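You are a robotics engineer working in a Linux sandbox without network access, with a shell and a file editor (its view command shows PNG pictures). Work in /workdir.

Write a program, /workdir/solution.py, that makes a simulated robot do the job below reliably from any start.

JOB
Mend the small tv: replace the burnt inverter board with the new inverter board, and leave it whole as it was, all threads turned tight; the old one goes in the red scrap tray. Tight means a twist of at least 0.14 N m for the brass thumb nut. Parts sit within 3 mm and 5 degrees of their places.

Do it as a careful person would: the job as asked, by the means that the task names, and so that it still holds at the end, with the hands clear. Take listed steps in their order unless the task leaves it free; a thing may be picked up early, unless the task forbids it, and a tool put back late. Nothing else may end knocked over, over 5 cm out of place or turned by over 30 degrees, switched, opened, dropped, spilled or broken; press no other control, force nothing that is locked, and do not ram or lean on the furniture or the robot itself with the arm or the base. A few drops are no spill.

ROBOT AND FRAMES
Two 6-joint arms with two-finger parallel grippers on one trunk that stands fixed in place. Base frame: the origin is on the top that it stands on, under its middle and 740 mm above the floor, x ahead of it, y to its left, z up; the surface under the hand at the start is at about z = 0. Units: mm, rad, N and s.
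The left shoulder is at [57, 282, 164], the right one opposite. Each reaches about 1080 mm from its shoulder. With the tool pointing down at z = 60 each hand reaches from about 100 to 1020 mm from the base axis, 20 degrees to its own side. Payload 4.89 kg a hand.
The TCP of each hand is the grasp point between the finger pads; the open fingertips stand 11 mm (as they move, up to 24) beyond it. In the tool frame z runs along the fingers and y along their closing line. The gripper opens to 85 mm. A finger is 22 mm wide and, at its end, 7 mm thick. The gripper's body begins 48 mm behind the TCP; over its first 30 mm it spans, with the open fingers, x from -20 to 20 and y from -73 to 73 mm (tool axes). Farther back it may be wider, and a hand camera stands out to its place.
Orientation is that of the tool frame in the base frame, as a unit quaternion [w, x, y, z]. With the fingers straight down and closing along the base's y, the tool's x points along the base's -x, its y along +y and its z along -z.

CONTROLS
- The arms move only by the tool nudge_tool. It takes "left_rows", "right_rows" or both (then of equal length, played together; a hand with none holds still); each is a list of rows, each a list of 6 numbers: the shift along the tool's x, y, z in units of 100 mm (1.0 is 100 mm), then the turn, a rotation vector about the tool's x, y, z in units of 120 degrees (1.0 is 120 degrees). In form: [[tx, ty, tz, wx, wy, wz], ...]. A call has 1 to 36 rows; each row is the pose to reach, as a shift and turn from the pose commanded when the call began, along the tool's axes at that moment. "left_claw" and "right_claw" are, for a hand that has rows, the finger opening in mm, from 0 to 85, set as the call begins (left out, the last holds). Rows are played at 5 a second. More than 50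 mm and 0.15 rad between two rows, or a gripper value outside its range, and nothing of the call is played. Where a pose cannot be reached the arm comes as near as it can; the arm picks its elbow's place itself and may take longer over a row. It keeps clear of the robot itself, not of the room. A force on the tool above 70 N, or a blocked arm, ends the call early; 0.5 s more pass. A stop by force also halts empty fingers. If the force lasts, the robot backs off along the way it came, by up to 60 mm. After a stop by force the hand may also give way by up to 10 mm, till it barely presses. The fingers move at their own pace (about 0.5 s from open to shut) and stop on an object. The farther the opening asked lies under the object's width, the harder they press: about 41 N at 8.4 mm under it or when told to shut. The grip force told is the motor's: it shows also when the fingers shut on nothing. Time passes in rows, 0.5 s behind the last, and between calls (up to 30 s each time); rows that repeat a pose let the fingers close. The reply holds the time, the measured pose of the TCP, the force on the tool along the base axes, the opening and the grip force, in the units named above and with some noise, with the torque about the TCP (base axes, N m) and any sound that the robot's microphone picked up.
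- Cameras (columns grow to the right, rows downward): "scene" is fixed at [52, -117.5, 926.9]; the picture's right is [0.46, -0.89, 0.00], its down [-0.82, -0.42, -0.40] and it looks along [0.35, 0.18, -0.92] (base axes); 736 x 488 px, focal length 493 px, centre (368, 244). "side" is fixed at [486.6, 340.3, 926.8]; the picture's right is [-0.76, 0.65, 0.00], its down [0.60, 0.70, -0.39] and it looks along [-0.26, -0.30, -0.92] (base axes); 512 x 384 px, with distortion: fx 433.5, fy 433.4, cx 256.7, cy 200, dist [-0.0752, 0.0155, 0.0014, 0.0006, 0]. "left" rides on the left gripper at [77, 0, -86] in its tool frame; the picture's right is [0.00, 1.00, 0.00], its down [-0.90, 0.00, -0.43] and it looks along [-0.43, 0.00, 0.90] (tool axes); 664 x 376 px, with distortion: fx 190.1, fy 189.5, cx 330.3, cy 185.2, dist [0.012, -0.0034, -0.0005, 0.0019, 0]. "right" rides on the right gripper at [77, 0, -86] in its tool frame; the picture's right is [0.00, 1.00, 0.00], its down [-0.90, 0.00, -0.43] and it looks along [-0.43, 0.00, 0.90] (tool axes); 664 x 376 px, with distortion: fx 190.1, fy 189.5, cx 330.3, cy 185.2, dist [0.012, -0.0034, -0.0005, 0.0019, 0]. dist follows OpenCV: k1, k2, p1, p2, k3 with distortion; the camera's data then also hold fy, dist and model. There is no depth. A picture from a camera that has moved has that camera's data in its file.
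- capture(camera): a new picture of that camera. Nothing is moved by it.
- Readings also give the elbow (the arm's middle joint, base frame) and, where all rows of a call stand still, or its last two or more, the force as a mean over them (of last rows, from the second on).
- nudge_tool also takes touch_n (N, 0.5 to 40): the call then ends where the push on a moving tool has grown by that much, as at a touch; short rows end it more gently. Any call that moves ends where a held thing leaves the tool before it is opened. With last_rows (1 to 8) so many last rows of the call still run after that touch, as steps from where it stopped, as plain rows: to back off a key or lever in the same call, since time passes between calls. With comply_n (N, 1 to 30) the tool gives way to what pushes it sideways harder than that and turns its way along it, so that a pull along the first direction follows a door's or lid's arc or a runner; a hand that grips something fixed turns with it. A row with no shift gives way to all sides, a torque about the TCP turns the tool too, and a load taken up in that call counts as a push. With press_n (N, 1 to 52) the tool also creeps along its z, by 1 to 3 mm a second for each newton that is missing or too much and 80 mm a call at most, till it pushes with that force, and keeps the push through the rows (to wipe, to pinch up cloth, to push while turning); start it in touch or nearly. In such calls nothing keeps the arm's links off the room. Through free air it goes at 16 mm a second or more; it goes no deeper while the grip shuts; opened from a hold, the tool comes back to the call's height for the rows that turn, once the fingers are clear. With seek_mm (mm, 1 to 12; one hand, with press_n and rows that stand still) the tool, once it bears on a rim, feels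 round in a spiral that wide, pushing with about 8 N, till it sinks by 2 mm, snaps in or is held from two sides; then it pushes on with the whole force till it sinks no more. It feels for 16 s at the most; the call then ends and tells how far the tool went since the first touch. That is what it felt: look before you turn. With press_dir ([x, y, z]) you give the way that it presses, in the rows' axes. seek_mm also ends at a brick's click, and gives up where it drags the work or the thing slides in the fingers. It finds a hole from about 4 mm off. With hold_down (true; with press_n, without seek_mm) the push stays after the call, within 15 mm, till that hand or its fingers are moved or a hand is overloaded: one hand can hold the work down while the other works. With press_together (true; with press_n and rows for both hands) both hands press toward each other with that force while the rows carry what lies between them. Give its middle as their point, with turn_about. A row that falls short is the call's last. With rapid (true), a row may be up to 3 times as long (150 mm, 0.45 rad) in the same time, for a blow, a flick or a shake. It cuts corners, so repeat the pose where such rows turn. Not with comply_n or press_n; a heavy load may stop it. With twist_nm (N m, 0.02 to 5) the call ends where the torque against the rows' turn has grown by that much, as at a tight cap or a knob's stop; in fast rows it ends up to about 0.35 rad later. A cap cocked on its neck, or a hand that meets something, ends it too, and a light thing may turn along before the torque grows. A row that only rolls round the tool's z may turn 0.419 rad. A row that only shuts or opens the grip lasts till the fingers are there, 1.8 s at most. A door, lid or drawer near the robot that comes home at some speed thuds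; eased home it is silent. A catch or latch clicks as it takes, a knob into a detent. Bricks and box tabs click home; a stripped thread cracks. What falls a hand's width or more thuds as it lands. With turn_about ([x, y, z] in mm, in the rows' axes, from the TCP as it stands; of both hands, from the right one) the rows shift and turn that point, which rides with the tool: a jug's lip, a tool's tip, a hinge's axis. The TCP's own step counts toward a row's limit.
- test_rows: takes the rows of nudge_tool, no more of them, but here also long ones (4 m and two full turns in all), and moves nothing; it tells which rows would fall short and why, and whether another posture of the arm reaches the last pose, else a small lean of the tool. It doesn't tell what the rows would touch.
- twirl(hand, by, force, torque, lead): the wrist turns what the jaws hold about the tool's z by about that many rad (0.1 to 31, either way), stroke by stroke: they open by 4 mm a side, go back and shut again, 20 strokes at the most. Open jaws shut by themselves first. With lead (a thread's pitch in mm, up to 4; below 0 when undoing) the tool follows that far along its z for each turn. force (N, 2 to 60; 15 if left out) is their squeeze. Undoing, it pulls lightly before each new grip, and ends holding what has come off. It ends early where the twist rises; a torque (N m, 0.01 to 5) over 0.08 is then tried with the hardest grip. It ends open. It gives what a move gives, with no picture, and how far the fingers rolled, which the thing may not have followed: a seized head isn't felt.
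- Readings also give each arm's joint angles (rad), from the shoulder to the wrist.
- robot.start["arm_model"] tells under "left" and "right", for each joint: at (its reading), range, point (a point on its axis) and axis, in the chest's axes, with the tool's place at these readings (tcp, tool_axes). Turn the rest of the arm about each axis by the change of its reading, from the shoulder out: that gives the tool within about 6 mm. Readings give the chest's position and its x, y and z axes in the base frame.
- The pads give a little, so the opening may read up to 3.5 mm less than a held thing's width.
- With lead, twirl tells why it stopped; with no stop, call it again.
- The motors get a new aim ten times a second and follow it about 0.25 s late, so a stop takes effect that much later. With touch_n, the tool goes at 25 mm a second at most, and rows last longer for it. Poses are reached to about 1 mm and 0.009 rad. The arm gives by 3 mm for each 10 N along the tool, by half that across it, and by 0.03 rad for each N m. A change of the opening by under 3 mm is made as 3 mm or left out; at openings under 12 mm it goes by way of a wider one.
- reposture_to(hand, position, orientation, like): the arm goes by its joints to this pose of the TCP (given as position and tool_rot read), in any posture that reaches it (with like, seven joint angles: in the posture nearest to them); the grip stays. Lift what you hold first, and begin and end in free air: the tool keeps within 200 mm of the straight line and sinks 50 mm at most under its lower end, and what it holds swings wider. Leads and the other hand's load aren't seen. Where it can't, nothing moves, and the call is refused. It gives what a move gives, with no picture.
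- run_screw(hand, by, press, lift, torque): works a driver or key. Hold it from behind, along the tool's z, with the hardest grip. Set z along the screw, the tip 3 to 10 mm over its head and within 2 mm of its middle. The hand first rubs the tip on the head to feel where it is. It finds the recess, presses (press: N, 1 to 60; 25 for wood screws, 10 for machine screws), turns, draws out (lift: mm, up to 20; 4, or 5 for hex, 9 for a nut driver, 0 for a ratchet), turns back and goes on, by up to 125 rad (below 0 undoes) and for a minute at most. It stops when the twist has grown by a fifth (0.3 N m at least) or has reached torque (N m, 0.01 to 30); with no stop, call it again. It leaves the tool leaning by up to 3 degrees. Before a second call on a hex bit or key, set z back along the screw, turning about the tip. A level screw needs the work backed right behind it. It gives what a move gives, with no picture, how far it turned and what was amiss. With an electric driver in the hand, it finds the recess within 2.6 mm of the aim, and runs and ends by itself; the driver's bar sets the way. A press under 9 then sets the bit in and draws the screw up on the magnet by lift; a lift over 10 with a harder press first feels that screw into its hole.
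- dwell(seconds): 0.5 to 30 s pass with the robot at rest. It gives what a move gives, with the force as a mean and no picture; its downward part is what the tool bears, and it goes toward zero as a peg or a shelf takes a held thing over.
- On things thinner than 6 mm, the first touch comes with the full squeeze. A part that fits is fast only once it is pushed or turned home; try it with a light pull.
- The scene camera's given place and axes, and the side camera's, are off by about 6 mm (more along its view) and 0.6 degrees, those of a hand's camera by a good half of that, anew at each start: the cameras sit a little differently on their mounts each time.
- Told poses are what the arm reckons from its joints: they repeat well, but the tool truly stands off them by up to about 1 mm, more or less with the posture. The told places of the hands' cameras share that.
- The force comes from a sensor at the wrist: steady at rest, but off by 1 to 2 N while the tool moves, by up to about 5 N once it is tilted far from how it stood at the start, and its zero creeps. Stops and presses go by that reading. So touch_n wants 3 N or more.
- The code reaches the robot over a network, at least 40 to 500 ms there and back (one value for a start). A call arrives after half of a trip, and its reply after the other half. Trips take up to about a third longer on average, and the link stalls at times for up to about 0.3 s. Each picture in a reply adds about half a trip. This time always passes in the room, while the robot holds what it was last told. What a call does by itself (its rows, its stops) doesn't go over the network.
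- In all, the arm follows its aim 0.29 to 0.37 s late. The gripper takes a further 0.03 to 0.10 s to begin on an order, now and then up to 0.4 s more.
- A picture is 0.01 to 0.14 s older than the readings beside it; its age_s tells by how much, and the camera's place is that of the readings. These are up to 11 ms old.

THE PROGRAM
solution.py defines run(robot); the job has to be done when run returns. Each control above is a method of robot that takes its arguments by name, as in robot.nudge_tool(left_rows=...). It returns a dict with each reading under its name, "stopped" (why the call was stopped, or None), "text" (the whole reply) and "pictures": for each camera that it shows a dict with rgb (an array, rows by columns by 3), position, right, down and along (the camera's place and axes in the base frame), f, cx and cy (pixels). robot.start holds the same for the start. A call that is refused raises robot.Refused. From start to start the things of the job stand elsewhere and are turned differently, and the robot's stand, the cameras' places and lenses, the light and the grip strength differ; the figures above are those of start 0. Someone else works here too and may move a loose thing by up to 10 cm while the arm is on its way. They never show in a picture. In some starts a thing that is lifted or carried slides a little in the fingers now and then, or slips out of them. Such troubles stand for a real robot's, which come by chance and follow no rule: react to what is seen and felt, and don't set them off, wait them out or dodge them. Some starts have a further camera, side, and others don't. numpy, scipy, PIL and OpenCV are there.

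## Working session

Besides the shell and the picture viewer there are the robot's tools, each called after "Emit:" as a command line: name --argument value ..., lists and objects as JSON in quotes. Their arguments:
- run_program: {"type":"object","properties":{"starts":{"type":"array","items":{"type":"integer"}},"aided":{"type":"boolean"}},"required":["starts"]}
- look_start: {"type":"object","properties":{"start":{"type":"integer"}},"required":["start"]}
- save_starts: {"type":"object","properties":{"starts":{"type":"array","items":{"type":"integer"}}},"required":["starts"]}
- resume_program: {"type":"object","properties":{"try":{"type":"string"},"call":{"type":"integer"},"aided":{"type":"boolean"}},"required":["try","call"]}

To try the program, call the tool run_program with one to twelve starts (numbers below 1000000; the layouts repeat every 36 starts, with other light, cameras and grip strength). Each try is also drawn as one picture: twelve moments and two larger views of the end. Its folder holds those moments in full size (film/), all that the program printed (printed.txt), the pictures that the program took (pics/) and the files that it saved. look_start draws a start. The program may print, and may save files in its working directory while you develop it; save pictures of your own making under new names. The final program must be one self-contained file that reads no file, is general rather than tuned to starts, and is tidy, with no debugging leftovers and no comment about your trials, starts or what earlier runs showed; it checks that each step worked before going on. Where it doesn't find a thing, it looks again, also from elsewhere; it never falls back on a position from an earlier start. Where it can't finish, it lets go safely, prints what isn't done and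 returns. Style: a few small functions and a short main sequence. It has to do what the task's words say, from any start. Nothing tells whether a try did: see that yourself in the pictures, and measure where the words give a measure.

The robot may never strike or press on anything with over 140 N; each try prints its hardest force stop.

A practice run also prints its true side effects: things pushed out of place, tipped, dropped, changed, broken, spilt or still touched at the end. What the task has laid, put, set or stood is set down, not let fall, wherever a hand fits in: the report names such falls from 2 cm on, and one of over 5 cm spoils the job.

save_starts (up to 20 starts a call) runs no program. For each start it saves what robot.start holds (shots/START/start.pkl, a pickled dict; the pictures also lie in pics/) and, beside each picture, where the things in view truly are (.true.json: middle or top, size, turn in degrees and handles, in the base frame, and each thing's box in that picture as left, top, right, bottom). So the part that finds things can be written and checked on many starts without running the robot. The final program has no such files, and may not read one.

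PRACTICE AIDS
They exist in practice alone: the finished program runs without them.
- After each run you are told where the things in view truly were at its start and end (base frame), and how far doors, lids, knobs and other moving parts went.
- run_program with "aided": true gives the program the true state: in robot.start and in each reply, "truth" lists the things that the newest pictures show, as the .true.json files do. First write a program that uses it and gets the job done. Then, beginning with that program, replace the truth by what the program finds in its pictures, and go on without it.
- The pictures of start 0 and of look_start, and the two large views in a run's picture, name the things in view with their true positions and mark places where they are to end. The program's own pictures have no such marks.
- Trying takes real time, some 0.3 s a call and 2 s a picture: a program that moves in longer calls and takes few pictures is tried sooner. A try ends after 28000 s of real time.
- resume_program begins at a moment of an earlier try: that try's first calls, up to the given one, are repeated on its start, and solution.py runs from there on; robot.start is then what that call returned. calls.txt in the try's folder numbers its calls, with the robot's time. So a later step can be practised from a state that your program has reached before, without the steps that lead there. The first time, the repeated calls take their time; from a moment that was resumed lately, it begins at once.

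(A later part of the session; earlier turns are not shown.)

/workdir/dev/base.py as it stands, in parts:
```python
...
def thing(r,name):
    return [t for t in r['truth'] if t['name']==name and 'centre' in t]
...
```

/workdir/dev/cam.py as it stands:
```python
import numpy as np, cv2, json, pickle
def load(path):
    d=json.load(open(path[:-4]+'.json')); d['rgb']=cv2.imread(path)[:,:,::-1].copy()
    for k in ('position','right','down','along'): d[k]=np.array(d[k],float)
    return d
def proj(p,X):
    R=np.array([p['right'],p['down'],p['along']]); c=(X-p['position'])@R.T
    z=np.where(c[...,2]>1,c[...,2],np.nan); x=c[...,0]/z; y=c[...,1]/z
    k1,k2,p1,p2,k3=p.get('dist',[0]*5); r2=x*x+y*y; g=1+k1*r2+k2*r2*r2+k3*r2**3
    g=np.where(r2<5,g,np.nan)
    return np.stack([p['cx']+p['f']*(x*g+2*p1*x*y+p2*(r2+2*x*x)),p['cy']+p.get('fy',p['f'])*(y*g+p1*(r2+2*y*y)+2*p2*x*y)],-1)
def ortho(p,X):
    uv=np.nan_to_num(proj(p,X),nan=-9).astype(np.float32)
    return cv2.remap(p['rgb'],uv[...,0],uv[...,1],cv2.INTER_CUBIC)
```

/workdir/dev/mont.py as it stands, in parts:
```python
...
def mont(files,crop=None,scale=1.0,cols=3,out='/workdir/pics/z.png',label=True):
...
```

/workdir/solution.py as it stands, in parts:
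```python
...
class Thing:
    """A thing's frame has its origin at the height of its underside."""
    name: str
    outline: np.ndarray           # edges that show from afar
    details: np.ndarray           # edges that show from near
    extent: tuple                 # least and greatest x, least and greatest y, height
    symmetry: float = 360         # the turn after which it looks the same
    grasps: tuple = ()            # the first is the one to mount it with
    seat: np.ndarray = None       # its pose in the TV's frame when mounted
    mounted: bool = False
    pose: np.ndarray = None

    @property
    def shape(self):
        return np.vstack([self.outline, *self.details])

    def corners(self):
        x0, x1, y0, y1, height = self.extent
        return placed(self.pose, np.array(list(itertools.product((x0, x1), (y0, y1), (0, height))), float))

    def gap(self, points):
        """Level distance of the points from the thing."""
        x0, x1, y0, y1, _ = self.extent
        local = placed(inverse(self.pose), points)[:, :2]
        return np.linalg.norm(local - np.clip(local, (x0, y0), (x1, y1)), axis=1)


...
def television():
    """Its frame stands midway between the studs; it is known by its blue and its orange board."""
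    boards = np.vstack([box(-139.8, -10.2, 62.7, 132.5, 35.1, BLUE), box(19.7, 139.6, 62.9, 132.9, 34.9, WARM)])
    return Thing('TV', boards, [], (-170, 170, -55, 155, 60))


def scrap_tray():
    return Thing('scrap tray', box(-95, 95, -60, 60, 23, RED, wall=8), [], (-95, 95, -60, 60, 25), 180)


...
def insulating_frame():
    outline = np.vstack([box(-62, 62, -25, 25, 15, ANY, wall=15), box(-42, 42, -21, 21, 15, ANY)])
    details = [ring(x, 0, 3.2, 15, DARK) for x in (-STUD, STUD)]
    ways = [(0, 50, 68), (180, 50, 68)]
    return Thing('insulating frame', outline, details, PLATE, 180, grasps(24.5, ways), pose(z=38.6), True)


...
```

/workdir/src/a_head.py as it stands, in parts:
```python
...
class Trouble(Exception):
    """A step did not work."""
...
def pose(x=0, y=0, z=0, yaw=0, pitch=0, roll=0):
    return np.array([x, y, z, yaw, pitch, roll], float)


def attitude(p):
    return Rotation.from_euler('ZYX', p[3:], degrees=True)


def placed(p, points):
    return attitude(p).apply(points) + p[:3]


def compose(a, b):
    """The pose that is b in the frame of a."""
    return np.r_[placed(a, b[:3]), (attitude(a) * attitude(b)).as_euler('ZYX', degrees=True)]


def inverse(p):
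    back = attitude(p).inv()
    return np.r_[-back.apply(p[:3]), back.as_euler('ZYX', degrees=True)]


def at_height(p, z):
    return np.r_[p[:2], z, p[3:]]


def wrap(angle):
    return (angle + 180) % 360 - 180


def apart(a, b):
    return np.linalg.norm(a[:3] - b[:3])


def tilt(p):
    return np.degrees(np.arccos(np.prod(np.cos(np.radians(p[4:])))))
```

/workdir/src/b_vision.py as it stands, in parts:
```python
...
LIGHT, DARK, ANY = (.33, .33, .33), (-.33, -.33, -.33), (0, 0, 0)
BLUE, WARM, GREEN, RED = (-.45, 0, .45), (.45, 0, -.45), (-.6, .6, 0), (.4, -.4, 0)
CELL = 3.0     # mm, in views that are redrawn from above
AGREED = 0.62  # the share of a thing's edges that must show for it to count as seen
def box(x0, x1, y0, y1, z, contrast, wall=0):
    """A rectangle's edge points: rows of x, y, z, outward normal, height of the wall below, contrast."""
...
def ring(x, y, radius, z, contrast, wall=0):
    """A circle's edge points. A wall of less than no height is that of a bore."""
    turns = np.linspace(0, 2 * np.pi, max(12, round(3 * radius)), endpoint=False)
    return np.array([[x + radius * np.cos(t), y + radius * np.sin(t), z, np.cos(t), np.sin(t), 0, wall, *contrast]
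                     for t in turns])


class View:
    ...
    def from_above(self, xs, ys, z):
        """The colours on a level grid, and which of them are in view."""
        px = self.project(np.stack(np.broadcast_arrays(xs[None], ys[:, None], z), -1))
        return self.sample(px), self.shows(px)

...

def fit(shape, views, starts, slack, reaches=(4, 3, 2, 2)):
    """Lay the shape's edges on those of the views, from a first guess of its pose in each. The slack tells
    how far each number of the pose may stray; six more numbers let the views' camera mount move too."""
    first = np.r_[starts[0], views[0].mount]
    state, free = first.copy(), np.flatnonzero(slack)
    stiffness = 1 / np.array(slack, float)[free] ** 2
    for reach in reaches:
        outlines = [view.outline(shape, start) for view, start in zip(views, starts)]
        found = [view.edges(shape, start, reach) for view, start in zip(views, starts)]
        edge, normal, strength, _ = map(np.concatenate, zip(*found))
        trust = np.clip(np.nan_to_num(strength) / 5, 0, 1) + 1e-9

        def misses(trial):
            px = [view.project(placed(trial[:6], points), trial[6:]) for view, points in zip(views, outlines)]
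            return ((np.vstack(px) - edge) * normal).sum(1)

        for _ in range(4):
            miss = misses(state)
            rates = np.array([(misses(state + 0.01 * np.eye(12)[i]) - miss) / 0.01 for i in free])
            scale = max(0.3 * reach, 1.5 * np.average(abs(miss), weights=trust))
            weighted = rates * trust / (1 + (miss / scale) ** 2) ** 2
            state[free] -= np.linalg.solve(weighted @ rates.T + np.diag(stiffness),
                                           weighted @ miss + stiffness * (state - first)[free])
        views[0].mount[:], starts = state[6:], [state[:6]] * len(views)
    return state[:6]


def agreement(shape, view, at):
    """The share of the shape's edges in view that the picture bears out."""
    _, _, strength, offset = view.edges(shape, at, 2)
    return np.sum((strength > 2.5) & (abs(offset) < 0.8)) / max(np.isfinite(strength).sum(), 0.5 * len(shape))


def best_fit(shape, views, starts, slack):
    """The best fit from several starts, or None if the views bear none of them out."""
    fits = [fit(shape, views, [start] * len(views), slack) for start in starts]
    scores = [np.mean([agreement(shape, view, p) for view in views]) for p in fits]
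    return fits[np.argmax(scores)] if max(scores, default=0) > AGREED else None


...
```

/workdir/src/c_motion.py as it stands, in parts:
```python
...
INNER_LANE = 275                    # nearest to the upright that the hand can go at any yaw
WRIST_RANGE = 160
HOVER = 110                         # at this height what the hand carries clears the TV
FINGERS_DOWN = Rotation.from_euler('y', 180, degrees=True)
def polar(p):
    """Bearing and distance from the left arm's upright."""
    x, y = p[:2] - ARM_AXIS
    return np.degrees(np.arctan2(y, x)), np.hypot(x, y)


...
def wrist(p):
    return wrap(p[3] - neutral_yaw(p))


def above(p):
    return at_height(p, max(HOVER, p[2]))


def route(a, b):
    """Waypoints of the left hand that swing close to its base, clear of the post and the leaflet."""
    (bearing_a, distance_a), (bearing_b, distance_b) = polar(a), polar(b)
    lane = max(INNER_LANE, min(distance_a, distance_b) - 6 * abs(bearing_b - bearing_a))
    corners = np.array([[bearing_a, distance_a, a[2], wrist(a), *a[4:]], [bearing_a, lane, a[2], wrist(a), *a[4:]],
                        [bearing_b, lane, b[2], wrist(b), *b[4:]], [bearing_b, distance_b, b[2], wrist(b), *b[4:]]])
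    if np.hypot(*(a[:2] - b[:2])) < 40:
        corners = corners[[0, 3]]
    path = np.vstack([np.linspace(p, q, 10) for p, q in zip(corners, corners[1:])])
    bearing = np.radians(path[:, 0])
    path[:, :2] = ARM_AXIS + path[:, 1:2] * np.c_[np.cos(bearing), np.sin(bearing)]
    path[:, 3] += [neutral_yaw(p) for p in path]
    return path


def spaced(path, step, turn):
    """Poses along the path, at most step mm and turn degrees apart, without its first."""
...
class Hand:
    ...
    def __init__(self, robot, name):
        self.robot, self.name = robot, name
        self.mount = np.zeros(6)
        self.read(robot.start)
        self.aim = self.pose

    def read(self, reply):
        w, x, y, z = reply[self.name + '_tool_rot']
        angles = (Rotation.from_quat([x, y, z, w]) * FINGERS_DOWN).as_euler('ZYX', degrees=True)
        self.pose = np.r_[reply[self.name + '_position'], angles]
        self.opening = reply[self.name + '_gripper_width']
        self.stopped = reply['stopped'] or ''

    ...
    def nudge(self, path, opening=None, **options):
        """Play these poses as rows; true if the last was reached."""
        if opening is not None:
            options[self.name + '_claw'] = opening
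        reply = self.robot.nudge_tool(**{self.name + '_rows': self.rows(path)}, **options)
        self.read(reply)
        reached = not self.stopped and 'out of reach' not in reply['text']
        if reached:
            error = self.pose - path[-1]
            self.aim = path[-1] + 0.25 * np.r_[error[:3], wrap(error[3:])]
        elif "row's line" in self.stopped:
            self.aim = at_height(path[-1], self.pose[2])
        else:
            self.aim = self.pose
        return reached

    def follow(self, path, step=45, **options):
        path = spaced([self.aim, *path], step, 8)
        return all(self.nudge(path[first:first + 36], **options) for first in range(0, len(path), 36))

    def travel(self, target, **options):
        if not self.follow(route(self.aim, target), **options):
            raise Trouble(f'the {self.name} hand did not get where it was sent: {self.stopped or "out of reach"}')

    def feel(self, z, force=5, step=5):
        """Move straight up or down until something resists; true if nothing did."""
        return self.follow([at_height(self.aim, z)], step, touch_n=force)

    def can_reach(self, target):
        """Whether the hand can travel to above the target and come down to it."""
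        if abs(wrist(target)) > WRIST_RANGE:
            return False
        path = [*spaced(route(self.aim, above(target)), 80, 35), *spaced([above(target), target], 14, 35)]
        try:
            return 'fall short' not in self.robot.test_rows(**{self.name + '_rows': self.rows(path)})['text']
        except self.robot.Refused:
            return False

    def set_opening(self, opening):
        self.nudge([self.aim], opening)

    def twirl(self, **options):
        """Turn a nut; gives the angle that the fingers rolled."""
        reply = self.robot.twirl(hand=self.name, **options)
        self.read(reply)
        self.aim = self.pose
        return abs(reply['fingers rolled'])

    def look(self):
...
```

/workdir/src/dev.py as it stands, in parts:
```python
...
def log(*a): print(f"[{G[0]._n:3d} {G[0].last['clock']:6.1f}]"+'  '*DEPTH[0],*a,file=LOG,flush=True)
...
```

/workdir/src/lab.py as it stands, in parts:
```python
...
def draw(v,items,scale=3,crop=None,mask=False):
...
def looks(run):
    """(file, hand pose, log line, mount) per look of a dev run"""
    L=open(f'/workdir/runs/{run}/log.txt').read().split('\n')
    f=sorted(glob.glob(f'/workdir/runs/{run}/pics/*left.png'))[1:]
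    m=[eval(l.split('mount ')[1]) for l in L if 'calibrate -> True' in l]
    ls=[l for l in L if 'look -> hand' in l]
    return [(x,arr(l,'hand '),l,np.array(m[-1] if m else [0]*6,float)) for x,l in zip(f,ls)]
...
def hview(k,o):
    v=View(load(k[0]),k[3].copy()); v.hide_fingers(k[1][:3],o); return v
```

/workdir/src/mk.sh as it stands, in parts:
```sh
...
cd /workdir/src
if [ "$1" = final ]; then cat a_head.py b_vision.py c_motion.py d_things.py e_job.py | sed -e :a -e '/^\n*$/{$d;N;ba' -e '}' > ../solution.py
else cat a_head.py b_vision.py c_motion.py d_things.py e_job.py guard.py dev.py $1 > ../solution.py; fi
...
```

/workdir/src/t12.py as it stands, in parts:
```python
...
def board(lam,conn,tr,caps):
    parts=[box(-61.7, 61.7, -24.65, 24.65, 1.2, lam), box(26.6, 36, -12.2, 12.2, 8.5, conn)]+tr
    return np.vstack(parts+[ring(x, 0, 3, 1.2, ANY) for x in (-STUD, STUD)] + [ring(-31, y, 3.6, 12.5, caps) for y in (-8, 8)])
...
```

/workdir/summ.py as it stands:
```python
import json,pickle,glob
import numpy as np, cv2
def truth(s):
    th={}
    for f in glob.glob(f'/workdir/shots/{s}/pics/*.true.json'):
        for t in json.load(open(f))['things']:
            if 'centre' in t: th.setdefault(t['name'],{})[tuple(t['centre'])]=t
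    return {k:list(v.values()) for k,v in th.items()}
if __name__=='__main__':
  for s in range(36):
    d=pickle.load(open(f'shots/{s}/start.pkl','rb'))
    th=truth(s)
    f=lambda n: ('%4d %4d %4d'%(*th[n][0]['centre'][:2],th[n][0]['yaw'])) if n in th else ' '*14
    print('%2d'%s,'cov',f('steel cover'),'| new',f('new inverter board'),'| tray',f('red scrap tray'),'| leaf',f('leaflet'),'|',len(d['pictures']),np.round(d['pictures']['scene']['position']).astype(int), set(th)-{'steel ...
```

```bash
cd /workdir/src; python3 - <<'E'
b=open('b_vision.py').read()
old=b[b.index("def best_fit("):]
new='''def best_fit(shape, views, starts, slack, reaches=(4, 3, 2, 2)):
    """The best fit from several starts, or None if the views bear none of them out."""
    fits = [fit(shape, views, [start] * len(views), slack, reaches) for start in starts]
    scores = [np.mean([agreement(shape, view, p) for view in views]) for p in fits]
    return fits[np.argmax(scores)] if max(scores, default=0) > AGREED else None


def search(shape, view, around, span, stances, count=5):
    """The poses within span of a place at which the shape's edges best meet like ones in the view.
    Each stance, a pose that gives height and slant only, is tried at every place and yaw."""
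    shape = shape[np.linspace(0, len(shape) - 1, min(len(shape), 70)).astype(int)]
    margin, cells = int(np.linalg.norm(shape[:, :3], axis=1).max() / CELL) + 1, int(2 * span / CELL) + 1
    steps = (np.arange(cells + 2 * margin) - margin) * CELL - span

    @functools.cache
    def slopes(level):
        colours, seen = view.from_above(around[0] + steps, around[1] + steps, level * CELL)
        colours = cv2.GaussianBlur(np.log(np.maximum(colours, 0) + 20), (0, 0), 0.7)
        return [cv2.Sobel(colours, -1, *axis) * seen[..., None] for axis in ((1, 0), (0, 1))]

    @functools.cache
    def votes(level, contrast, direction):
        gx, gy = (slope @ np.float32(contrast if any(contrast) else LIGHT) for slope in slopes(level))
        c, s = np.float32([np.cos(direction * np.pi / 8), np.sin(direction * np.pi / 8)])
        inward = -(gx * c + gy * s) if any(contrast) else abs(gx * c + gy * s)
        return cv2.dilate(np.maximum(inward - abs(gx * s - gy * c), 0) / (np.hypot(gx, gy) + 0.3), np.ones((2, 2)))

    tries = [stance + pose(yaw=yaw) for stance in stances for yaw in np.arange(-180, 180, 3)]
    best, winner = np.zeros((cells, cells), np.float32), np.zeros((cells, cells), int)
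    contrasts = [tuple(row) for row in shape[:, 7:].tolist()]
    for number, at in enumerate(tries):
        corners = np.rint(placed(at, shape[:, :3]) / CELL).astype(int) + (margin, margin, 0)
        normals = attitude(at).apply(shape[:, 3:6])
        directions = np.rint(np.arctan2(normals[:, 1], normals[:, 0]) * 8 / np.pi) % 16
        score = np.zeros_like(best)
        for (i, j, level), contrast, direction in zip(corners.tolist(), contrasts, directions.tolist()):
            score += votes(level, contrast, direction)[j:j + cells, i:i + cells]
        winner[score > best] = number
        np.maximum(best, score, out=best)
    found = []
    for _ in range(count):
        cell = cv2.minMaxLoc(best)[3]
        found.append(tries[winner[cell[::-1]]] + pose(*(around[:2] + CELL * (np.array(cell) - 0.5) - span)))
        cv2.circle(best, cell, 3, 0, -1)
    return found


'''
b=b.replace(old,new).replace("def fit(shape, views, starts, slack, reaches=(4, 3, 2, 2)):","def fit(shape, views, starts, slack, reaches=(4, 3, 2, 2)):")
b=b.replace("BLUE, WARM, GREEN, RED = (-.45, 0, .45), (.45, 0, -.45), (-.6, .6, 0), (.4, -.4, 0)","BLUE, WARM, GREEN, OLIVE, RED = (-.45, 0, .45), (.45, 0, -.45), (-.6, .6, 0), (-.6, .6, -.3), (.4, -.4, 0)")
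open('b_vision.py','w').write(b)

c=open('c_motion.py').read()
old=c[c.index("def above(p):"):c.index("    path = np.vstack([np.linspace(p, q, 10)")]
new='''def above(p):
    return at_height(p, max(HOVER, p[2]))


def route(a, b):
    """Waypoints of the left hand. It makes wide swings close to its base, clear of the post and the leaflet."""
    start, end = (np.array([*polar(p), p[2], wrist(p), *p[4:]]) for p in (a, b))
    swing = abs(end[0] - start[0])
    lane = max(INNER_LANE, min(start[1], end[1]) - 8 * (swing - NARROW_SWING))
    corners = [start, end] if swing < NARROW_SWING else [start, *(np.r_[p[0], lane, p[2:]] for p in (start, end)), end]
'''
c=c.replace(old,new)
c=c.replace("WRIST_RANGE = 160\nHOVER = 110    ","NARROW_SWING = 20\nWRIST_RANGE = 160\nHOVER = 108    ")
c=c.replace('''        self.mount = np.zeros(6)
        self.read(robot.start)
''','''        self.mount = np.zeros(6)
        self.load = 0  # the width of what it holds
        self.read(robot.start)
''')
old=c[c.index('''        elif "row's line" in self.stopped:'''):c.index("    def can_reach")]
new='''        elif "row's line" in self.stopped:
            self.aim = min(spaced([self.aim, *path], 0.2, 8), key=lambda p: apart(p, self.pose))
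        else:
            self.aim = self.pose
        if self.load and (self.opening < self.load - 4 or 'left the tool' in self.stopped):
            self.load = 0
            raise Trouble('a part slipped out of the fingers')
        return reached

    def follow(self, path, step=45, **options):
        path = spaced([self.aim, *path], step, 8)
        return all(self.nudge(path[first:first + 36], **options) for first in range(0, len(path), 36))

    def travel(self, target, **options):
        if not self.follow(route(self.aim, target), 15 if self.load else 45, **options):
            raise Trouble(f'the {self.name} hand did not get where it was sent: {self.stopped or "out of reach"}')

    def rise(self):
        self.follow([above(self.aim)], 15)

    def feel(self, z, force=5):
        """Move straight up or down until something resists; true if nothing did."""
        return self.follow([at_height(self.aim, z)], 4, touch_n=force)

'''
c=c.replace(old,new)
c=c.replace('''    def set_opening(self, opening):
        self.nudge([self.aim], opening)
''','''    def set_opening(self, opening):
        self.load = 0
        self.nudge([self.aim], opening)

    def grip(self, width):
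        """Close on something of this width; true if it is there."""
        self.set_opening(width - 10)
        self.load = width if abs(self.opening - width) < 4 else 0
        return self.load > 0
''')
open('c_motion.py','w').write(c)
E
cat > d_things.py <<'E'
# ---------------------------------------------------------------- the things

STUD = 52                       # from the middle of the stack to each stud
PLATE = (-62, 62, -25, 25, 15)  # the extent of the boards, the frame and the cover

# How a plate may come to lie, and the first guesses around a rough pose from which a fit begins.
PLATE_STANCES = [pose(z=z, pitch=pitch, roll=roll) for z in (0, 18, 36, 54) for pitch in range(-24, 25, 12)
                 for roll in range(-40, 41, 20) if z + 10 > 1.05 * abs(pitch) + 0.42 * abs(roll)]
SHIFTS = [pose(x, yaw=yaw) for x in (0, -3, 3) for yaw in (0, 180)]
NUT_MIDDLE = pose(z=8.5)
TUMBLES = [pose(), *(compose(NUT_MIDDLE + pose(yaw=yaw, pitch=pitch), -NUT_MIDDLE)
                     for pitch, step in ((34, 60), (89, 30), (180, 360)) for yaw in range(0, 360, step))]


@dataclass
class Grasp:
    hand: np.ndarray  # the hand's pose in the thing's frame
    width: float
    opening: float
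    failures: int = 0


@dataclass(eq=False)
class Thing:
    """A thing's frame has its origin at the height of its underside."""
    name: str
    outline: np.ndarray      # edges that show from afar
    details: list            # edges that show from near
    extent: tuple            # least and greatest x, least and greatest y, height
    symmetry: float = 360    # the turn after which it looks the same
    grasps: tuple = ()       # the first is the one to mount it with
    seat: np.ndarray = None  # its pose in the TV's frame when mounted
    pose: np.ndarray = None
    sure: bool = True        # false from the time that fingers go for it until it is seen again
    twin: 'Thing' = None     # what it could be mistaken for

    @property
    def shape(self):
        return np.vstack([self.outline, *self.details])

    @property
    def round(self):
        return self.symmetry < 180

    def corners(self):
        x0, x1, y0, y1, height = self.extent
        return placed(self.pose, np.array(list(itertools.product((x0, x1), (y0, y1), (0, height))), float))

    def gap(self, points):
        """Level distance of the points from the thing."""
        x0, x1, y0, y1, _ = self.extent
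        local = placed(inverse(pose(*self.pose[:4])), points)[..., :2]
        return np.linalg.norm(local - np.clip(local, (x0, y0), (x1, y1)), axis=-1)

    def guesses(self, rough, variants):
        """Variants of the rough poses, but for those where its twin lies."""
        taken = [] if self.twin is None or self.twin.pose is None else [self.twin.pose]
        return [compose(p, variant) for p in rough if all(apart(p, q) > 18 for q in taken) for variant in variants]

    def seen_as_before(self, view, span):
        """Its pose in the view if it lies within span of where it was and in the same stance, or None."""
        around = pose(220, 50) if self.pose is None else self.pose
        rough = [around, *search(self.outline, view, around, span, [around * (0, 0, 1, 0, 1, 1)])]
        seen = best_fit(self.shape, [view], self.guesses(rough, SHIFTS), (20, 20, 8, 8))
        if seen is None or abs(seen[2] - around[2]) > 15:
            return None
        return fit(self.shape, [view], [at_height(seen, around[2])], (20, 20, 0, 8))

    def seen_anyhow(self, views, around, span):
        """Its pose in the views if it lies within span of a place in any stance, or None."""
        stances, variants, slack = (([pose(z=z) for z in (0, 30, 55)], TUMBLES, (20, 20, 15, 20)) if self.round else
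                                    (PLATE_STANCES, SHIFTS, (20, 20, 15, 10, 10, 10)))
        starts = []
        for view in views:
            rough = search(self.outline, view, around, span, stances, 8)
            seen = best_fit(self.shape, [view], self.guesses(rough, variants), slack, (6, 4, 3, 2, 2))
            if seen is not None:
                starts += self.guesses([pose(*placed(seen, NUT_MIDDLE[:3])) - NUT_MIDDLE if self.round else seen],
                                       variants)
        return best_fit(self.shape, views, starts, slack, (8, 6, 4, 3, 2, 2))


def grasps(height, ways):
    """Upright grasps first, then leaning ones with the fingertips as low. A way is x, yaw, width, opening."""
    options = []
    for lean, (x, yaw, width, opening) in itertools.product((0, 20, 40, 55), ways):
        c, s = np.cos(np.radians(lean)), np.sin(np.radians(lean))
        hand = compose(pose(x, yaw=yaw), pose(16 * s, 0, height + 23 * (c - 1) + 11 * s, pitch=lean))
        options.append(Grasp(hand, width, opening))
    return tuple(options)


def television():
    """Its frame stands midway between the studs; it is known by its blue and its orange board."""
    boards = np.vstack([box(-139.8, -10.2, 62.7, 132.5, 35.1, BLUE), box(19.7, 139.6, 62.9, 132.9, 34.9, WARM)])
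    return Thing('TV', boards, [], (-170, 170, -55, 155, 60))


def scrap_tray():
    return Thing('scrap tray', box(-95, 95, -60, 60, 23, RED, wall=8), [], (-95, 95, -60, 60, 25), 180)


def inverter(burnt):
    """It is held by its transformer; its connector lies towards +x, as the label in the TV asks."""
    outline = [box(-61.7, 61.7, -24.65, 24.65, 1.2, OLIVE if burnt else GREEN),
               box(26.6, 36, -12.2, 12.2, 8.5, LIGHT if burnt else RED)]
    if not burnt:
        outline.append(box(-16.1, 16.1, -9.3, 9.3, 12.7, WARM, wall=8))
    details = [ring(x, 0, 3, 1.2, ANY) for x in (-STUD, STUD)]
    details += [ring(-31, y, 3.5, 12.5, LIGHT if burnt else ANY) for y in (-8, 8)]
    ways = [(0, 0, 26, 40), (0, 180, 26, 40), (0, 90, 32, 37), (0, -90, 32, 37)]
    return Thing('burnt board' if burnt else 'new board', np.vstack(outline), details, PLATE, 360,
                 grasps(27.5, ways), pose(z=37))


def insulating_frame():
    outline = np.vstack([box(-62, 62, -25, 25, 15, ANY, wall=15), box(-42, 42, -21, 21, 15, ANY)])
    details = [ring(x, 0, 3.2, 15, DARK) for x in (-STUD, STUD)]
    ways = [(x, yaw, 50, 59) for x in (0, -35, 35) for yaw in (0, 180)]
    return Thing('insulating frame', outline, details, PLATE, 180, grasps(24.5, ways), pose(z=38.6))


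def steel_cover():
    """It is held by the tabs in the middle of its sides."""
    outline = np.vstack([box(-62, 62, -25, 25, 1.2, ANY), *(box(-31, 31, y, y + 13, 1.2, DARK) for y in (-16.5, 3.5))])
    details = [box(x - 1.2, x + 1.2, y - 6.45, y + 6.45, 1.2, DARK) for x in range(-30, 31, 6) for y in (-10, 10)]
    details += [box(-62, 62, -25, 25, 1.2, ANY), *(ring(x, 0, 3.2, 1.2, ANY) for x in (-STUD, STUD))]
    ways = [(x, yaw, 50, 59) for x in (0, -12, 12) for yaw in (0, 180)]
    return Thing('steel cover', outline, details, PLATE, 180, grasps(24, ways), pose(z=53.6))


def thumb_nut(x):
    ways = [(0, yaw, 22, 33) for yaw in (0, 180, 90, -90, 45, -45)]
    return Thing('thumb nut', ring(0, 0, 11.1, 12.8, WARM, wall=9), [ring(0, 0, 2.5, 12.8, DARK, wall=-12.8)],
                 (-12, 12, -12, 12, 13), 1, grasps(27.2, ways), pose(x, 0, 54.8))


E
python3 - <<'E'
d=open('/workdir/src/d_things.py').read()
d=d.replace('''    outline: np.ndarray      # edges that show from afar
    details: list            # edges that show from near
''','''    outline: np.ndarray      # edges by which it is sought
    shape: np.ndarray        # edges by which it is measured
''').replace('''    @property
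    def shape(self):
        return np.vstack([self.outline, *self.details])

''','')
d=d.replace("Thing('TV', boards, [], ","Thing('TV', boards, boards, ")
d=d.replace('''    return Thing('scrap tray', box(-95, 95, -60, 60, 23, RED, wall=8), [], ''','''    rim = box(-95, 95, -60, 60, 23, RED, wall=8)
    return Thing('scrap tray', rim, rim, ''')
d=d.replace('''np.vstack(outline), details, PLATE, 360,
                 grasps''','''np.vstack(outline), np.vstack(outline + details),
                 PLATE, 360, grasps''')
d=d.replace('''    details = [ring(x, 0, 3.2, 15, DARK) for x in (-STUD, STUD)]
''','''    shape = np.vstack([outline, *(ring(x, 0, 3.2, 15, DARK) for x in (-STUD, STUD))])
''').replace("Thing('insulating frame', outline, details,","Thing('insulating frame', outline, shape,")
old=d[d.index("    outline = np.vstack([box(-62, 62, -25, 25, 1.2, ANY), *("):d.index("    ways = [(x, yaw, 50, 59) for x in (0, -12, 12)")]
d=d.replace(old,'''    edge = box(-62, 62, -25, 25, 1.2, ANY)
    outline = np.vstack([edge, *(box(-31, 31, y - 6.5, y + 6.5, 1.2, DARK) for y in (-10, 10))])
    slots = [box(x - 1.2, x + 1.2, y - 6.45, y + 6.45, 1.2, DARK) for x in range(-30, 31, 6) for y in (-10, 10)]
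    shape = np.vstack([edge, *slots, *(ring(x, 0, 3.2, 1.2, ANY) for x in (-STUD, STUD))])
''').replace("Thing('steel cover', outline, details,","Thing('steel cover', outline, shape,")
d=d.replace('''    return Thing('thumb nut', ring(0, 0, 11.1, 12.8, WARM, wall=9), [ring(0, 0, 2.5, 12.8, DARK, wall=-12.8)],
                 (-12, 12, -12, 12, 13), 1,''','''    rim, bore = ring(0, 0, 11.1, 12.8, WARM, wall=9), ring(0, 0, 2.5, 12.8, DARK, wall=-12.8)
    return Thing('thumb nut', rim, np.vstack([rim, bore]), (-12, 12, -12, 12, 13), 1,''')
open('/workdir/src/d_things.py','w').write(d)
E
cat > t13.py <<'E'
exec(open('lab.py').read())
D=pickle.load(open('ds.pkl','rb'))
T={'steel cover':steel_cover(),'insulating frame':insulating_frame(),'burnt board':inverter(True),'new board':inverter(False),'thumb nut':thumb_nut(0)}
rng=np.random.default_rng(0)
for n,th in T.items():
    for d in [d for d in D if d[1]==n and d[2]=='hover'][::(4 if n=='thumb nut' else 2)]:
        v=hview(d[3],d[4]); th.pose=d[5]+pose(*rng.uniform(-70,70,2),0,rng.uniform(-20,20)); t=time.time()
        a=th.seen_as_before(v,130); t1=time.time(); b=th.seen_anyhow([v],th.pose,150); t2=time.time()
        f=lambda p: None if p is None else np.round(np.r_[(p-d[5])[:3],wrap(2*(p[3]-d[5][3]))/2,p[4:]],1)
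        print(n,d[0][-2:],round(d[5][2]),f(a),f(b),b is not None and round(agreement(th.shape,v,b),2),f'{t1-t:.1f} {t2-t1:.1f}',flush=True)
E
timeout 560 python3 t13.py
```

```text
steel cover 36 54 [-0. -0.  0. -0.  0.  0.] [-0.1 -0.3 -0.6  0.1 -0.  -0.7] 0.83 0.6 4.3
steel cover 39 54 [ 0.  0.  0. -0.  0.  0.] [-0.1 -0.2 -0.3  0.   0.3 -0.3] 0.89 0.6 4.2
steel cover 41 54 [ 0.3  0.1  0.  -0.2  0.   0. ] [-0.6  1.5  2.9 -0.4  1.6 -0.3] 0.9 0.6 4.2
steel cover 42 54 [-0. -0.  0. -0.  0.  0.] [ 0.  -0.1 -0.2  0.  -0.4 -0.5] 0.87 0.6 4.3
steel cover 42 0 None None False 0.5 3.7
steel cover 42 0 [-0.  -0.1  0.   0.   0.   0. ] None False 0.6 4.1
steel cover 42 0 None None False 0.6 4.1
steel cover 42 0 [-0. -0.  0. -0.  0.  0.] None False 0.6 4.1
steel cover 42 0 None None False 0.6 4.6
steel cover 42 0 [0. 0. 0. 0. 0. 0.] None False 0.6 4.4
steel cover 42 0 None None False 0.6 3.9
steel cover 42 0 [ 0.  0.  0. -0.  0.  0.] None False 0.5 4.0
steel cover 42 0 None None False 0.6 4.2
steel cover 42 0 [-0. -0.  0. -0.  0.  0.] None False 0.6 4.2
steel cover 42 0 None None False 0.6 4.5
steel cover 42 0 [-0. -0.  0. -0.  0.  0.] None False 0.6 4.3
steel cover 42 0 None None False 0.6 4.3
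steel cover 42 0 [-0. -0.  0. -0.  0.  0.] None False 0.6 3.9
steel cover 42 0 None None False 0.6 4.3
steel cover 42 0 [-0. -0.  0. -0.  0.  0.] None False 0.6 4.2
steel cover 42 0 None None False 0.6 4.3
steel cover 42 0 [ 0.  0.  0. -0.  0.  0.] None False 0.6 4.4
steel cover 42 0 None None False 0.6 4.5
steel cover 42 0 [-0.  -0.1  0.  -0.   0.   0. ] None False 0.6 4.2
steel cover 43 0 [-0.8  1.2  0.   1.1  0.   0. ] [ 0.3  0.5 -1.7  0.1 -0.1 -1. ] 0.85 0.5 4.3
insulating frame 37 39 [ 0.  -0.5  0.  -0.   0.   0. ] None False 0.6 4.2
insulating frame 39 39 [-0.  0.  0.  0.  0.  0.] [  2.2   1.7 -12.8   1.6 -10.1  -1.9] 0.64 0.6 4.4
insulating frame 41 0 [ 0. -0.  0. -0.  0.  0.] [ 0.6  0.  -1.4 -0.  -0.2 -0.3] 0.93 0.6 4.4
insulating frame 42 0 [0. 0. 0. 0. 0. 0.] [ 0.6  0.8 -1.8  0.  -0.   0.2] 0.93 0.5 4.3
insulating frame 43 0 [-0. -0.  0. -0.  0.  0.] [ 0.9  0.4 -2.   0.1 -0.6  0.1] 0.95 0.5 4.0
burnt board 37 37 [-0.1 -0.   0.  -0.   0.   0. ] [-0.1  0.   0.2 -0.   0.4 -0. ] 0.89 0.5 3.7
burnt board 41 37 [0. 0. 0. 0. 0. 0.] [ 0.   0.1  0.4 -0.  -0.2  0.3] 0.91 0.4 4.1
burnt board 43 37 [ 0. -0.  0.  0.  0.  0.] [0.  0.  0.  0.  0.1 0.6] 0.88 0.5 4.2
new board 37 0 [6.2 1.  0.  0.1 0.  0. ] [ 6.1  1.1 -0.4  0.1  0.3  0.7] 0.85 0.5 4.7
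new board 41 0 [ 0. -0.  0. -0.  0.  0.] [ 0.  -0.1  0.4 -0.  -0.  -0. ] 0.88 0.6 5.1
new board 42 0 [-0. -0.  0.  0.  0.  0.] [ 0.1  0.1 -0.5  0.  -0.  -0.3] 0.92 0.6 4.8
new board 43 0 [-0.  0.  0.  0.  0.  0.] [ 0.2  0.2 -1.6 -0.   0.1 -0.1] 0.89 0.6 4.8
thumb nut 36 55 [ -14.2 -102.9    0.   -61.1    0.     0. ] [ -14.2 -102.9    0.   -82.1    0.     0. ] 0.97 0.4 2.2
thumb nut 38 55 [ 0.  -0.   0.  84.6  0.   0. ] [-0.3  0.2  0.5 33.6  0.   0. ] 0.93 0.3 2.2
thumb nut 40 55 [ 0.   0.   0.  56.2  0.   0. ] [  0.3   2.3   3.7 -84.8   0.    0. ] 0.89 0.4 2.4
thumb nut 42 55 [ -0.    0.    0.  -75.5   0.    0. ] [-0.7  1.5  2.7 65.6  0.   0. ] 0.93 0.4 2.5
thumb nut 43 0 [ -0.   -0.    0.  -18.3   0.    0. ] [ 0.3 -0.7 -1.8 62.7  0.   0. ] 1.0 0.5 2.4
```

```bash
cd /workdir/src; cat > t14.py <<'E'
exec(open('lab.py').read())
D=pickle.load(open('ds.pkl','rb'))
T={'steel cover':steel_cover(),'insulating frame':insulating_frame()}
ims=[]
for n,sel in (('steel cover',lambda d:d[0][-2:]=='42' and d[5][2]<5),('insulating frame',lambda d:d[0][-2:] in('37','39') and d[5][2]>5)):
    th=T[n]
    for d in [d for d in D if d[1]==n and d[2]=='hover' and sel(d)][:2]:
        v=hview(d[3],d[4]); r=search(th.outline,v,d[5],130,PLATE_STANCES,8)
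        print(n,d[5],d[-1]); print(np.array(r))
        ims.append(draw(v,[(th.outline,p) for p in r[:3]],1.5,(80,0,600,330),True))
mont(ims,cols=2)
E
python3 t14.py
```

```text
steel cover [370.12   8.59   0.   -39.08   0.     0.  ] 0.9664179104477612
[[283.62 -17.91  36.   -69.    12.   -40.  ]
 [280.62 -26.91  18.   111.     0.    40.  ]
 [292.62 -20.91  54.   -69.     0.    20.  ]
 [295.62 -29.91  54.   -69.     0.    20.  ]
 [286.62  -8.91  54.   105.   -24.     0.  ]
 [283.62 -35.91  18.   117.    12.    20.  ]
 [271.62 -23.91   0.   108.     0.    20.  ]
 [241.62   6.09  36.    24.   -24.   -20.  ]]
steel cover [370.1    8.42   0.   -39.18   0.     0.  ] 0.9104477611940298
[[286.6  -15.08  54.   -69.    12.    20.  ]
 [277.6  -21.08  18.   -69.    12.   -20.  ]
 [283.6  -30.08  18.   123.    24.     0.  ]
 [292.6  -24.08  54.   -63.   -12.    20.  ]
 [286.6  -39.08  18.   -66.   -12.     0.  ]
 [295.6  -33.08  54.   -69.     0.    20.  ]
 [277.6   -9.08  36.   -75.    24.   -20.  ]
 [241.6    5.92  36.    24.   -24.   -20.  ]]
insulating frame [ 200.86 -218.35   38.6   -86.43    0.      0.  ] 0.8379629629629629
[[ 201.36 -217.85   18.    -87.     12.      0.  ]
 [ 204.36 -226.85    0.    -90.      0.      0.  ]
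 [ 198.36 -208.85   18.    -90.     24.      0.  ]
 [ 207.36 -205.85   36.    -81.     24.     40.  ]
 [ 204.36 -250.85   18.    -87.    -24.      0.  ]
 [ 201.36 -238.85   18.     93.      0.      0.  ]
 [ 195.36 -229.85   18.     93.     12.     20.  ]
 [ 192.36 -220.85   54.    -81.    -24.    -40.  ]]
insulating frame [ 188.95 -137.22   38.6   -89.41    0.      0.  ] 0.9166666666666666
[[ 189.45 -136.72   18.    -90.     12.      0.  ]
 [ 186.45 -127.72   18.    -90.     24.      0.  ]
 [ 189.45 -148.72   18.     90.    -24.      0.  ]
 [ 189.45 -169.72   18.    -87.    -24.      0.  ]
 [ 186.45 -157.72   18.     87.      0.      0.  ]
 [ 180.45 -139.72   18.    -90.     12.    -20.  ]
 [ 198.45 -139.72   36.     99.    -24.    -40.  ]
 [ 189.45 -118.72   54.    -87.     24.     20.  ]]
```

View /workdir/pics/z.png

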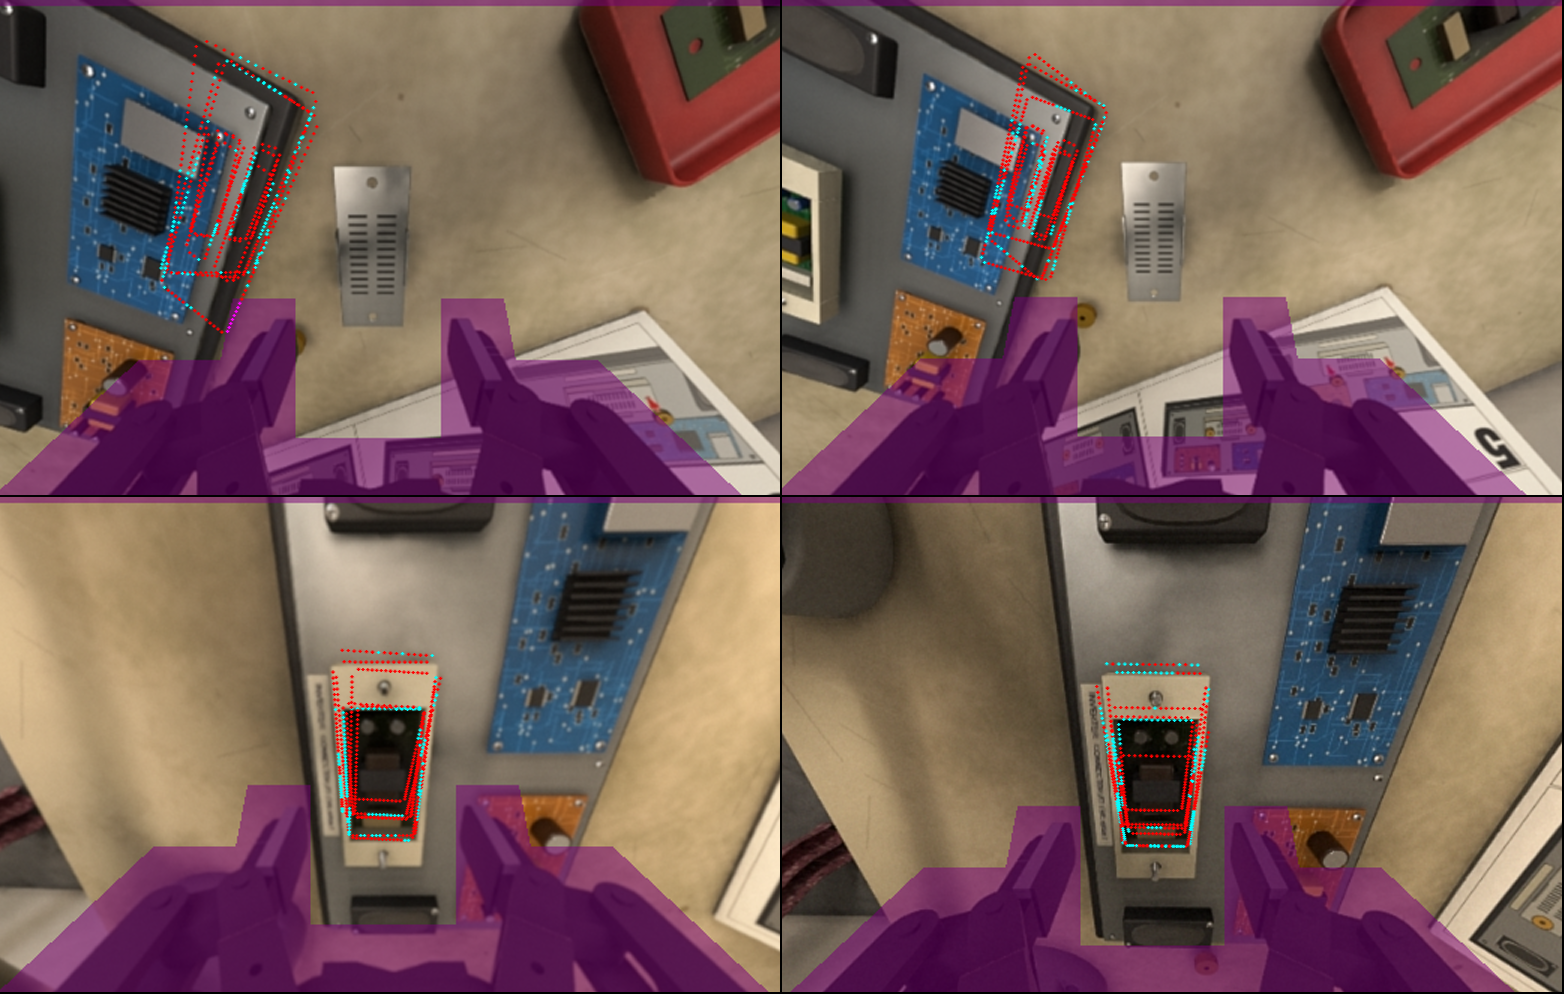

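```bash
cd /workdir/src; grep -l "tilt 3[0-9]" ../runs/019*/log.txt; grep -h -m3 "tilt 3[0-9]" ../runs/019*/log.txt | cut -c1-200
cat > t15.py <<'E'
exec(open('lab.py').read())
D=pickle.load(open('ds.pkl','rb'))
T={'steel cover':steel_cover(),'insulating frame':insulating_frame(),'burnt board':inverter(True),'new board':inverter(False),'thumb nut':thumb_nut(0)}
def search2(shape, view, around, span, stances, count=5, sat=.1, clutter=1., dil=3, sig=4, N=70, blur=.8, chroma=2.,ystep=4):
    shape = shape[np.linspace(0, len(shape) - 1, min(len(shape), N)).astype(int)]
    margin, cells = int(np.linalg.norm(shape[:, :3], axis=1).max() / CELL) + 1, int(2 * span / CELL) + 1
    steps = (np.arange(2*(cells + 2 * margin))/2 - margin) * CELL - span
    @functools.cache
    def slopes(level):
        colours, seen = view.from_above(around[0] + steps, around[1] + steps, level * CELL)
        colours = cv2.GaussianBlur(np.log(np.maximum(colours, 0) + 20), (0, 0), blur)
        return [cv2.Sobel(colours, -1, *axis) * seen[..., None] for axis in ((1, 0), (0, 1))]
    @functools.cache
    def chan(level,contrast):
        return [slope @ np.float32(contrast) for slope in slopes(level)]
    @functools.cache
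    def raw(level, contrast, direction):
        if not any(contrast):
            direction%=8
            return np.max([raw(level,c,d) for c in (LIGHT,tuple(chroma*np.array(WARM))) for d in (direction,direction+8)],0)
        gx, gy = chan(level,contrast)
        c, s = np.float32([np.cos(direction * np.pi / 8), np.sin(direction * np.pi / 8)])
        inward = -(gx * c + gy * s)
        return cv2.dilate(np.maximum(inward - 1.5*abs(gx * s - gy * c), 0) / (cv2.magnitude(gx, gy) + sat), np.ones((dil, dil)))[::2,::2]
    @functools.cache
    def votes(level, contrast, direction):
        r=np.ascontiguousarray(raw(level,contrast,direction)); return r-clutter*cv2.GaussianBlur(r,(0,0),sig)
    tries = [stance + pose(yaw=yaw) for stance in stances for yaw in np.arange(-180, 180, ystep)]
    best, winner = np.zeros((cells, cells), np.float32), np.zeros((cells, cells), int)
    contrasts = [tuple(row) for row in shape[:, 7:].tolist()]
    for number, at in enumerate(tries):
        corners = np.rint(placed(at, shape[:, :3]) / CELL).astype(int) + (margin, margin, 0)
        normals = attitude(at).apply(shape[:, 3:6])
        directions = np.rint(np.arctan2(normals[:, 1], normals[:, 0]) * 8 / np.pi) % 16
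        score = np.zeros_like(best)
        for (i, j, level), contrast, direction in zip(corners.tolist(), contrasts, directions.tolist()):
            score += votes(level, contrast, direction)[j:j + cells, i:i + cells]
        winner[score > best] = number
        np.maximum(best, score, out=best)
    found = [];sc=[]
    for _ in range(count):
        _,m,_,cell = cv2.minMaxLoc(best); sc.append(m/len(shape))
        found.append(tries[winner[cell[::-1]]] + pose(*(around[:2] + CELL * np.array(cell) - span)))
        cv2.circle(best, cell, 3, 0, -1)
    return found,sc
def cases():
    seen=set()
    for d in D:
        key=(d[0],d[1],d[5][2]<5)
        if d[2]=='hover' and key not in seen and d[1] in ('steel cover','insulating frame'):
            seen.add(key); yield d
CS=list(cases())
if __name__=='__main__':
  CS=[d for d in CS if (d[0][-2:],d[1][0],d[5][2]<5) in (('42','s',True),('43','s',True),('36','s',False),('37','i',False),('39','i',False),('42','i',True))]
  for kw in eval(sys.argv[1]):
    out=[];t=time.time(); kw=dict(kw); full=kw.pop('full',0)
    for d in CS:
        th=T[d[1]]; v=hview(d[3],d[4]); r,sc=search2(th.shape if full else th.outline,v,d[5]+pose(31,-22),110,PLATE_STANCES,12,**kw)
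        good=[i for i,p in enumerate(r) if np.hypot(*(p-d[5])[:2])<9 and abs(wrap(2*(p[3]-d[5][3])))<12 and tilt(p)<22 and abs(p[2]-d[5][2])<12]
        far=[s for p,s in zip(r,sc) if np.hypot(*(p-d[5])[:2])>30]
        out.append(f'{good[0]}:{sc[good[0]]:.2f}/{max(far,default=0):.2f}' if good else f'-:{sc[0]:.2f}     ')
    print(kw,full,' '.join(out),f'{(time.time()-t)/len(CS):.1f}s',flush=True)
E
export OMP_NUM_THREADS=1; (timeout 500 python3 t15.py "[{}, {'full':1},{'clutter':0,'full':1},{'clutter':.5,'full':1}]" & timeout 500 python3 t15.py "[{'sat':.05,'full':1},{'sat':.2,'full':1},{'full':1,'N':120},{'full':1,'dil':4}]"; wait)
```

```text
../runs/019_start36/log.txt
[ 87  501.3]     spot -> False steel cover[ 211.5 -235.    85.4   24.1    0.     0. ] true [178.0, -172.0, 18.0] 81.0 tilt 31 agree 0.00
[ 90  506.1]       spot -> True steel cover[ 179.4 -172.7    0.    81.2    0.     0. ] true [178.0, -172.0, 18.0] 81.0 tilt 31 agree 0.54
[ 97  517.0]     spot -> False steel cover[ 179.4 -172.7    0.    81.2    0.     0. ] true [178.0, -172.0, 18.0] 81.0 tilt 31 agree 0.00
{} 0 0:0.27/0.19 0:0.30/0.24 0:0.33/0.26 0:0.33/0.26 0:0.35/0.20 0:0.36/0.23 58.0s
{} 1 0:0.32/0.22 0:0.32/0.21 0:0.35/0.24 0:0.35/0.25 0:0.35/0.19 0:0.34/0.21 2.4sbash:  3916 Killed                     timeout 500 python3 t15.py "[{'sat':.05,'full':1},{'sat':.2,'full':1},{'full':1,'N':120},{'full':1,'dil':4}]"
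```

```bash
cd /workdir/src; free -m | head -2; python3 - <<'E'
s=open('t15.py').read()
old=s[s.index("    @functools.cache\n    def chan"):s.index("    tries = [stance")]
new='''    @functools.cache
    def votes(level, contrast, direction):
        c, s = np.float32([np.cos(direction * np.pi / 8), np.sin(direction * np.pi / 8)])
        met = 0
        for weights in [contrast] if any(contrast) else [LIGHT, chroma * np.array(WARM)]:
            gx, gy = (cv2.transform(slope, np.float32([weights])) for slope in slopes(level))
            inward = -(gx * c + gy * s) if any(contrast) else abs(gx * c + gy * s)
            met = np.maximum(met, (inward - 1.5 * abs(gx * s - gy * c)) / (cv2.magnitude(gx, gy) + sat))
        met = cv2.dilate(met, np.ones((dil, dil)))[::2, ::2]
        return met - clutter*cv2.GaussianBlur(met, (0, 0), sig)
'''
s=s.replace(old,new)
s=s.replace("  for kw in eval(sys.argv[1]):","""  K=[k for k in looks('019_start36') if int(k[2][1:4]) in (87,90,97)]
  CS+=[('36','steel cover','',k,float(k[2].split('open ')[1]),pose(178,-172,13,81,0,31),0) for k in K]
  for kw in eval(sys.argv[1]):""").replace("and tilt(p)<22 and","and abs(tilt(p)-tilt(d[5]))<22 and")
open('t15.py','w').write(s)
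E
export OMP_NUM_THREADS=1; (timeout 500 python3 t15.py "[{'full':1},{'clutter':0,'full':1},{'clutter':.5,'full':1},{'full':1,'sig':2.5},{'full':1,'blur':.5},{'full':1,'ystep':3}]" & timeout 500 python3 t15.py "[{'sat':.05,'full':1},{'sat':.2,'full':1},{'full':1,'N':120},{'full':1,'dil':4},{'full':1,'chroma':0.01},{'full':1,'N':200}]"; wait)
```

```text
               total        used        free      shared  buff/cache   available
Mem:            3987         262        3812          13          72        3724
{} 1 0:0.32/0.22 0:0.32/0.21 0:0.35/0.24 0:0.35/0.25 0:0.35/0.19 0:0.34/0.21 0:0.34/0.21 0:0.37/0.20 0:0.31/0.23 2.4s
{'sat': 0.05} 1 0:0.33/0.21 0:0.30/0.21 0:0.33/0.24 0:0.33/0.24 0:0.36/0.21 0:0.34/0.25 0:0.34/0.23 0:0.36/0.20 0:0.30/0.23 2.5s
{'clutter': 0} 1 0:0.72/0.60 0:0.83/0.74 0:0.88/0.77 0:0.82/0.72 0:0.70/0.54 0:0.68/0.60 0:0.68/0.56 0:0.72/0.53 -:0.66      2.3s
{'sat': 0.2} 1 0:0.30/0.20 0:0.32/0.22 0:0.36/0.25 0:0.36/0.26 0:0.32/0.16 0:0.32/0.20 0:0.32/0.20 0:0.35/0.20 0:0.29/0.21 2.4s
{'clutter': 0.5} 1 0:0.52/0.42 0:0.57/0.48 0:0.62/0.50 0:0.59/0.46 0:0.52/0.34 0:0.51/0.40 0:0.51/0.39 0:0.55/0.36 0:0.48/0.40 2.3s
{'N': 120} 1 0:0.33/0.21 0:0.32/0.23 0:0.34/0.24 0:0.36/0.22 0:0.33/0.15 0:0.34/0.20 0:0.31/0.19 0:0.35/0.18 -:0.29      3.4s
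{'sig': 2.5} 1 0:0.27/0.17 0:0.24/0.16 0:0.27/0.17 0:0.26/0.17 0:0.28/0.16 0:0.28/0.19 0:0.28/0.18 0:0.31/0.16 0:0.25/0.19 2.3s
{'dil': 4} 1 0:0.29/0.22 0:0.29/0.20 0:0.31/0.24 0:0.32/0.21 0:0.31/0.20 0:0.31/0.26 0:0.31/0.21 0:0.32/0.19 0:0.32/0.21 2.5s
{'blur': 0.5} 1 0:0.32/0.23 0:0.31/0.21 0:0.33/0.22 0:0.35/0.23 0:0.37/0.21 0:0.36/0.21 0:0.35/0.22 0:0.38/0.23 0:0.34/0.22 2.4s
{'chroma': 0.01} 1 0:0.33/0.23 0:0.34/0.22 0:0.37/0.26 0:0.36/0.26 0:0.34/0.17 0:0.33/0.23 0:0.34/0.23 0:0.38/0.21 0:0.31/0.23 2.4s
{'ystep': 3} 1 0:0.34/0.21 0:0.32/0.23 0:0.33/0.24 0:0.36/0.25 0:0.35/0.18 0:0.34/0.24 0:0.35/0.22 0:0.37/0.20 0:0.31/0.22 2.9s
{'N': 200} 1 0:0.31/0.21 0:0.31/0.22 0:0.33/0.23 0:0.35/0.22 0:0.34/0.15 0:0.33/0.20 0:0.31/0.20 0:0.35/0.18 -:0.29      4.9s
```

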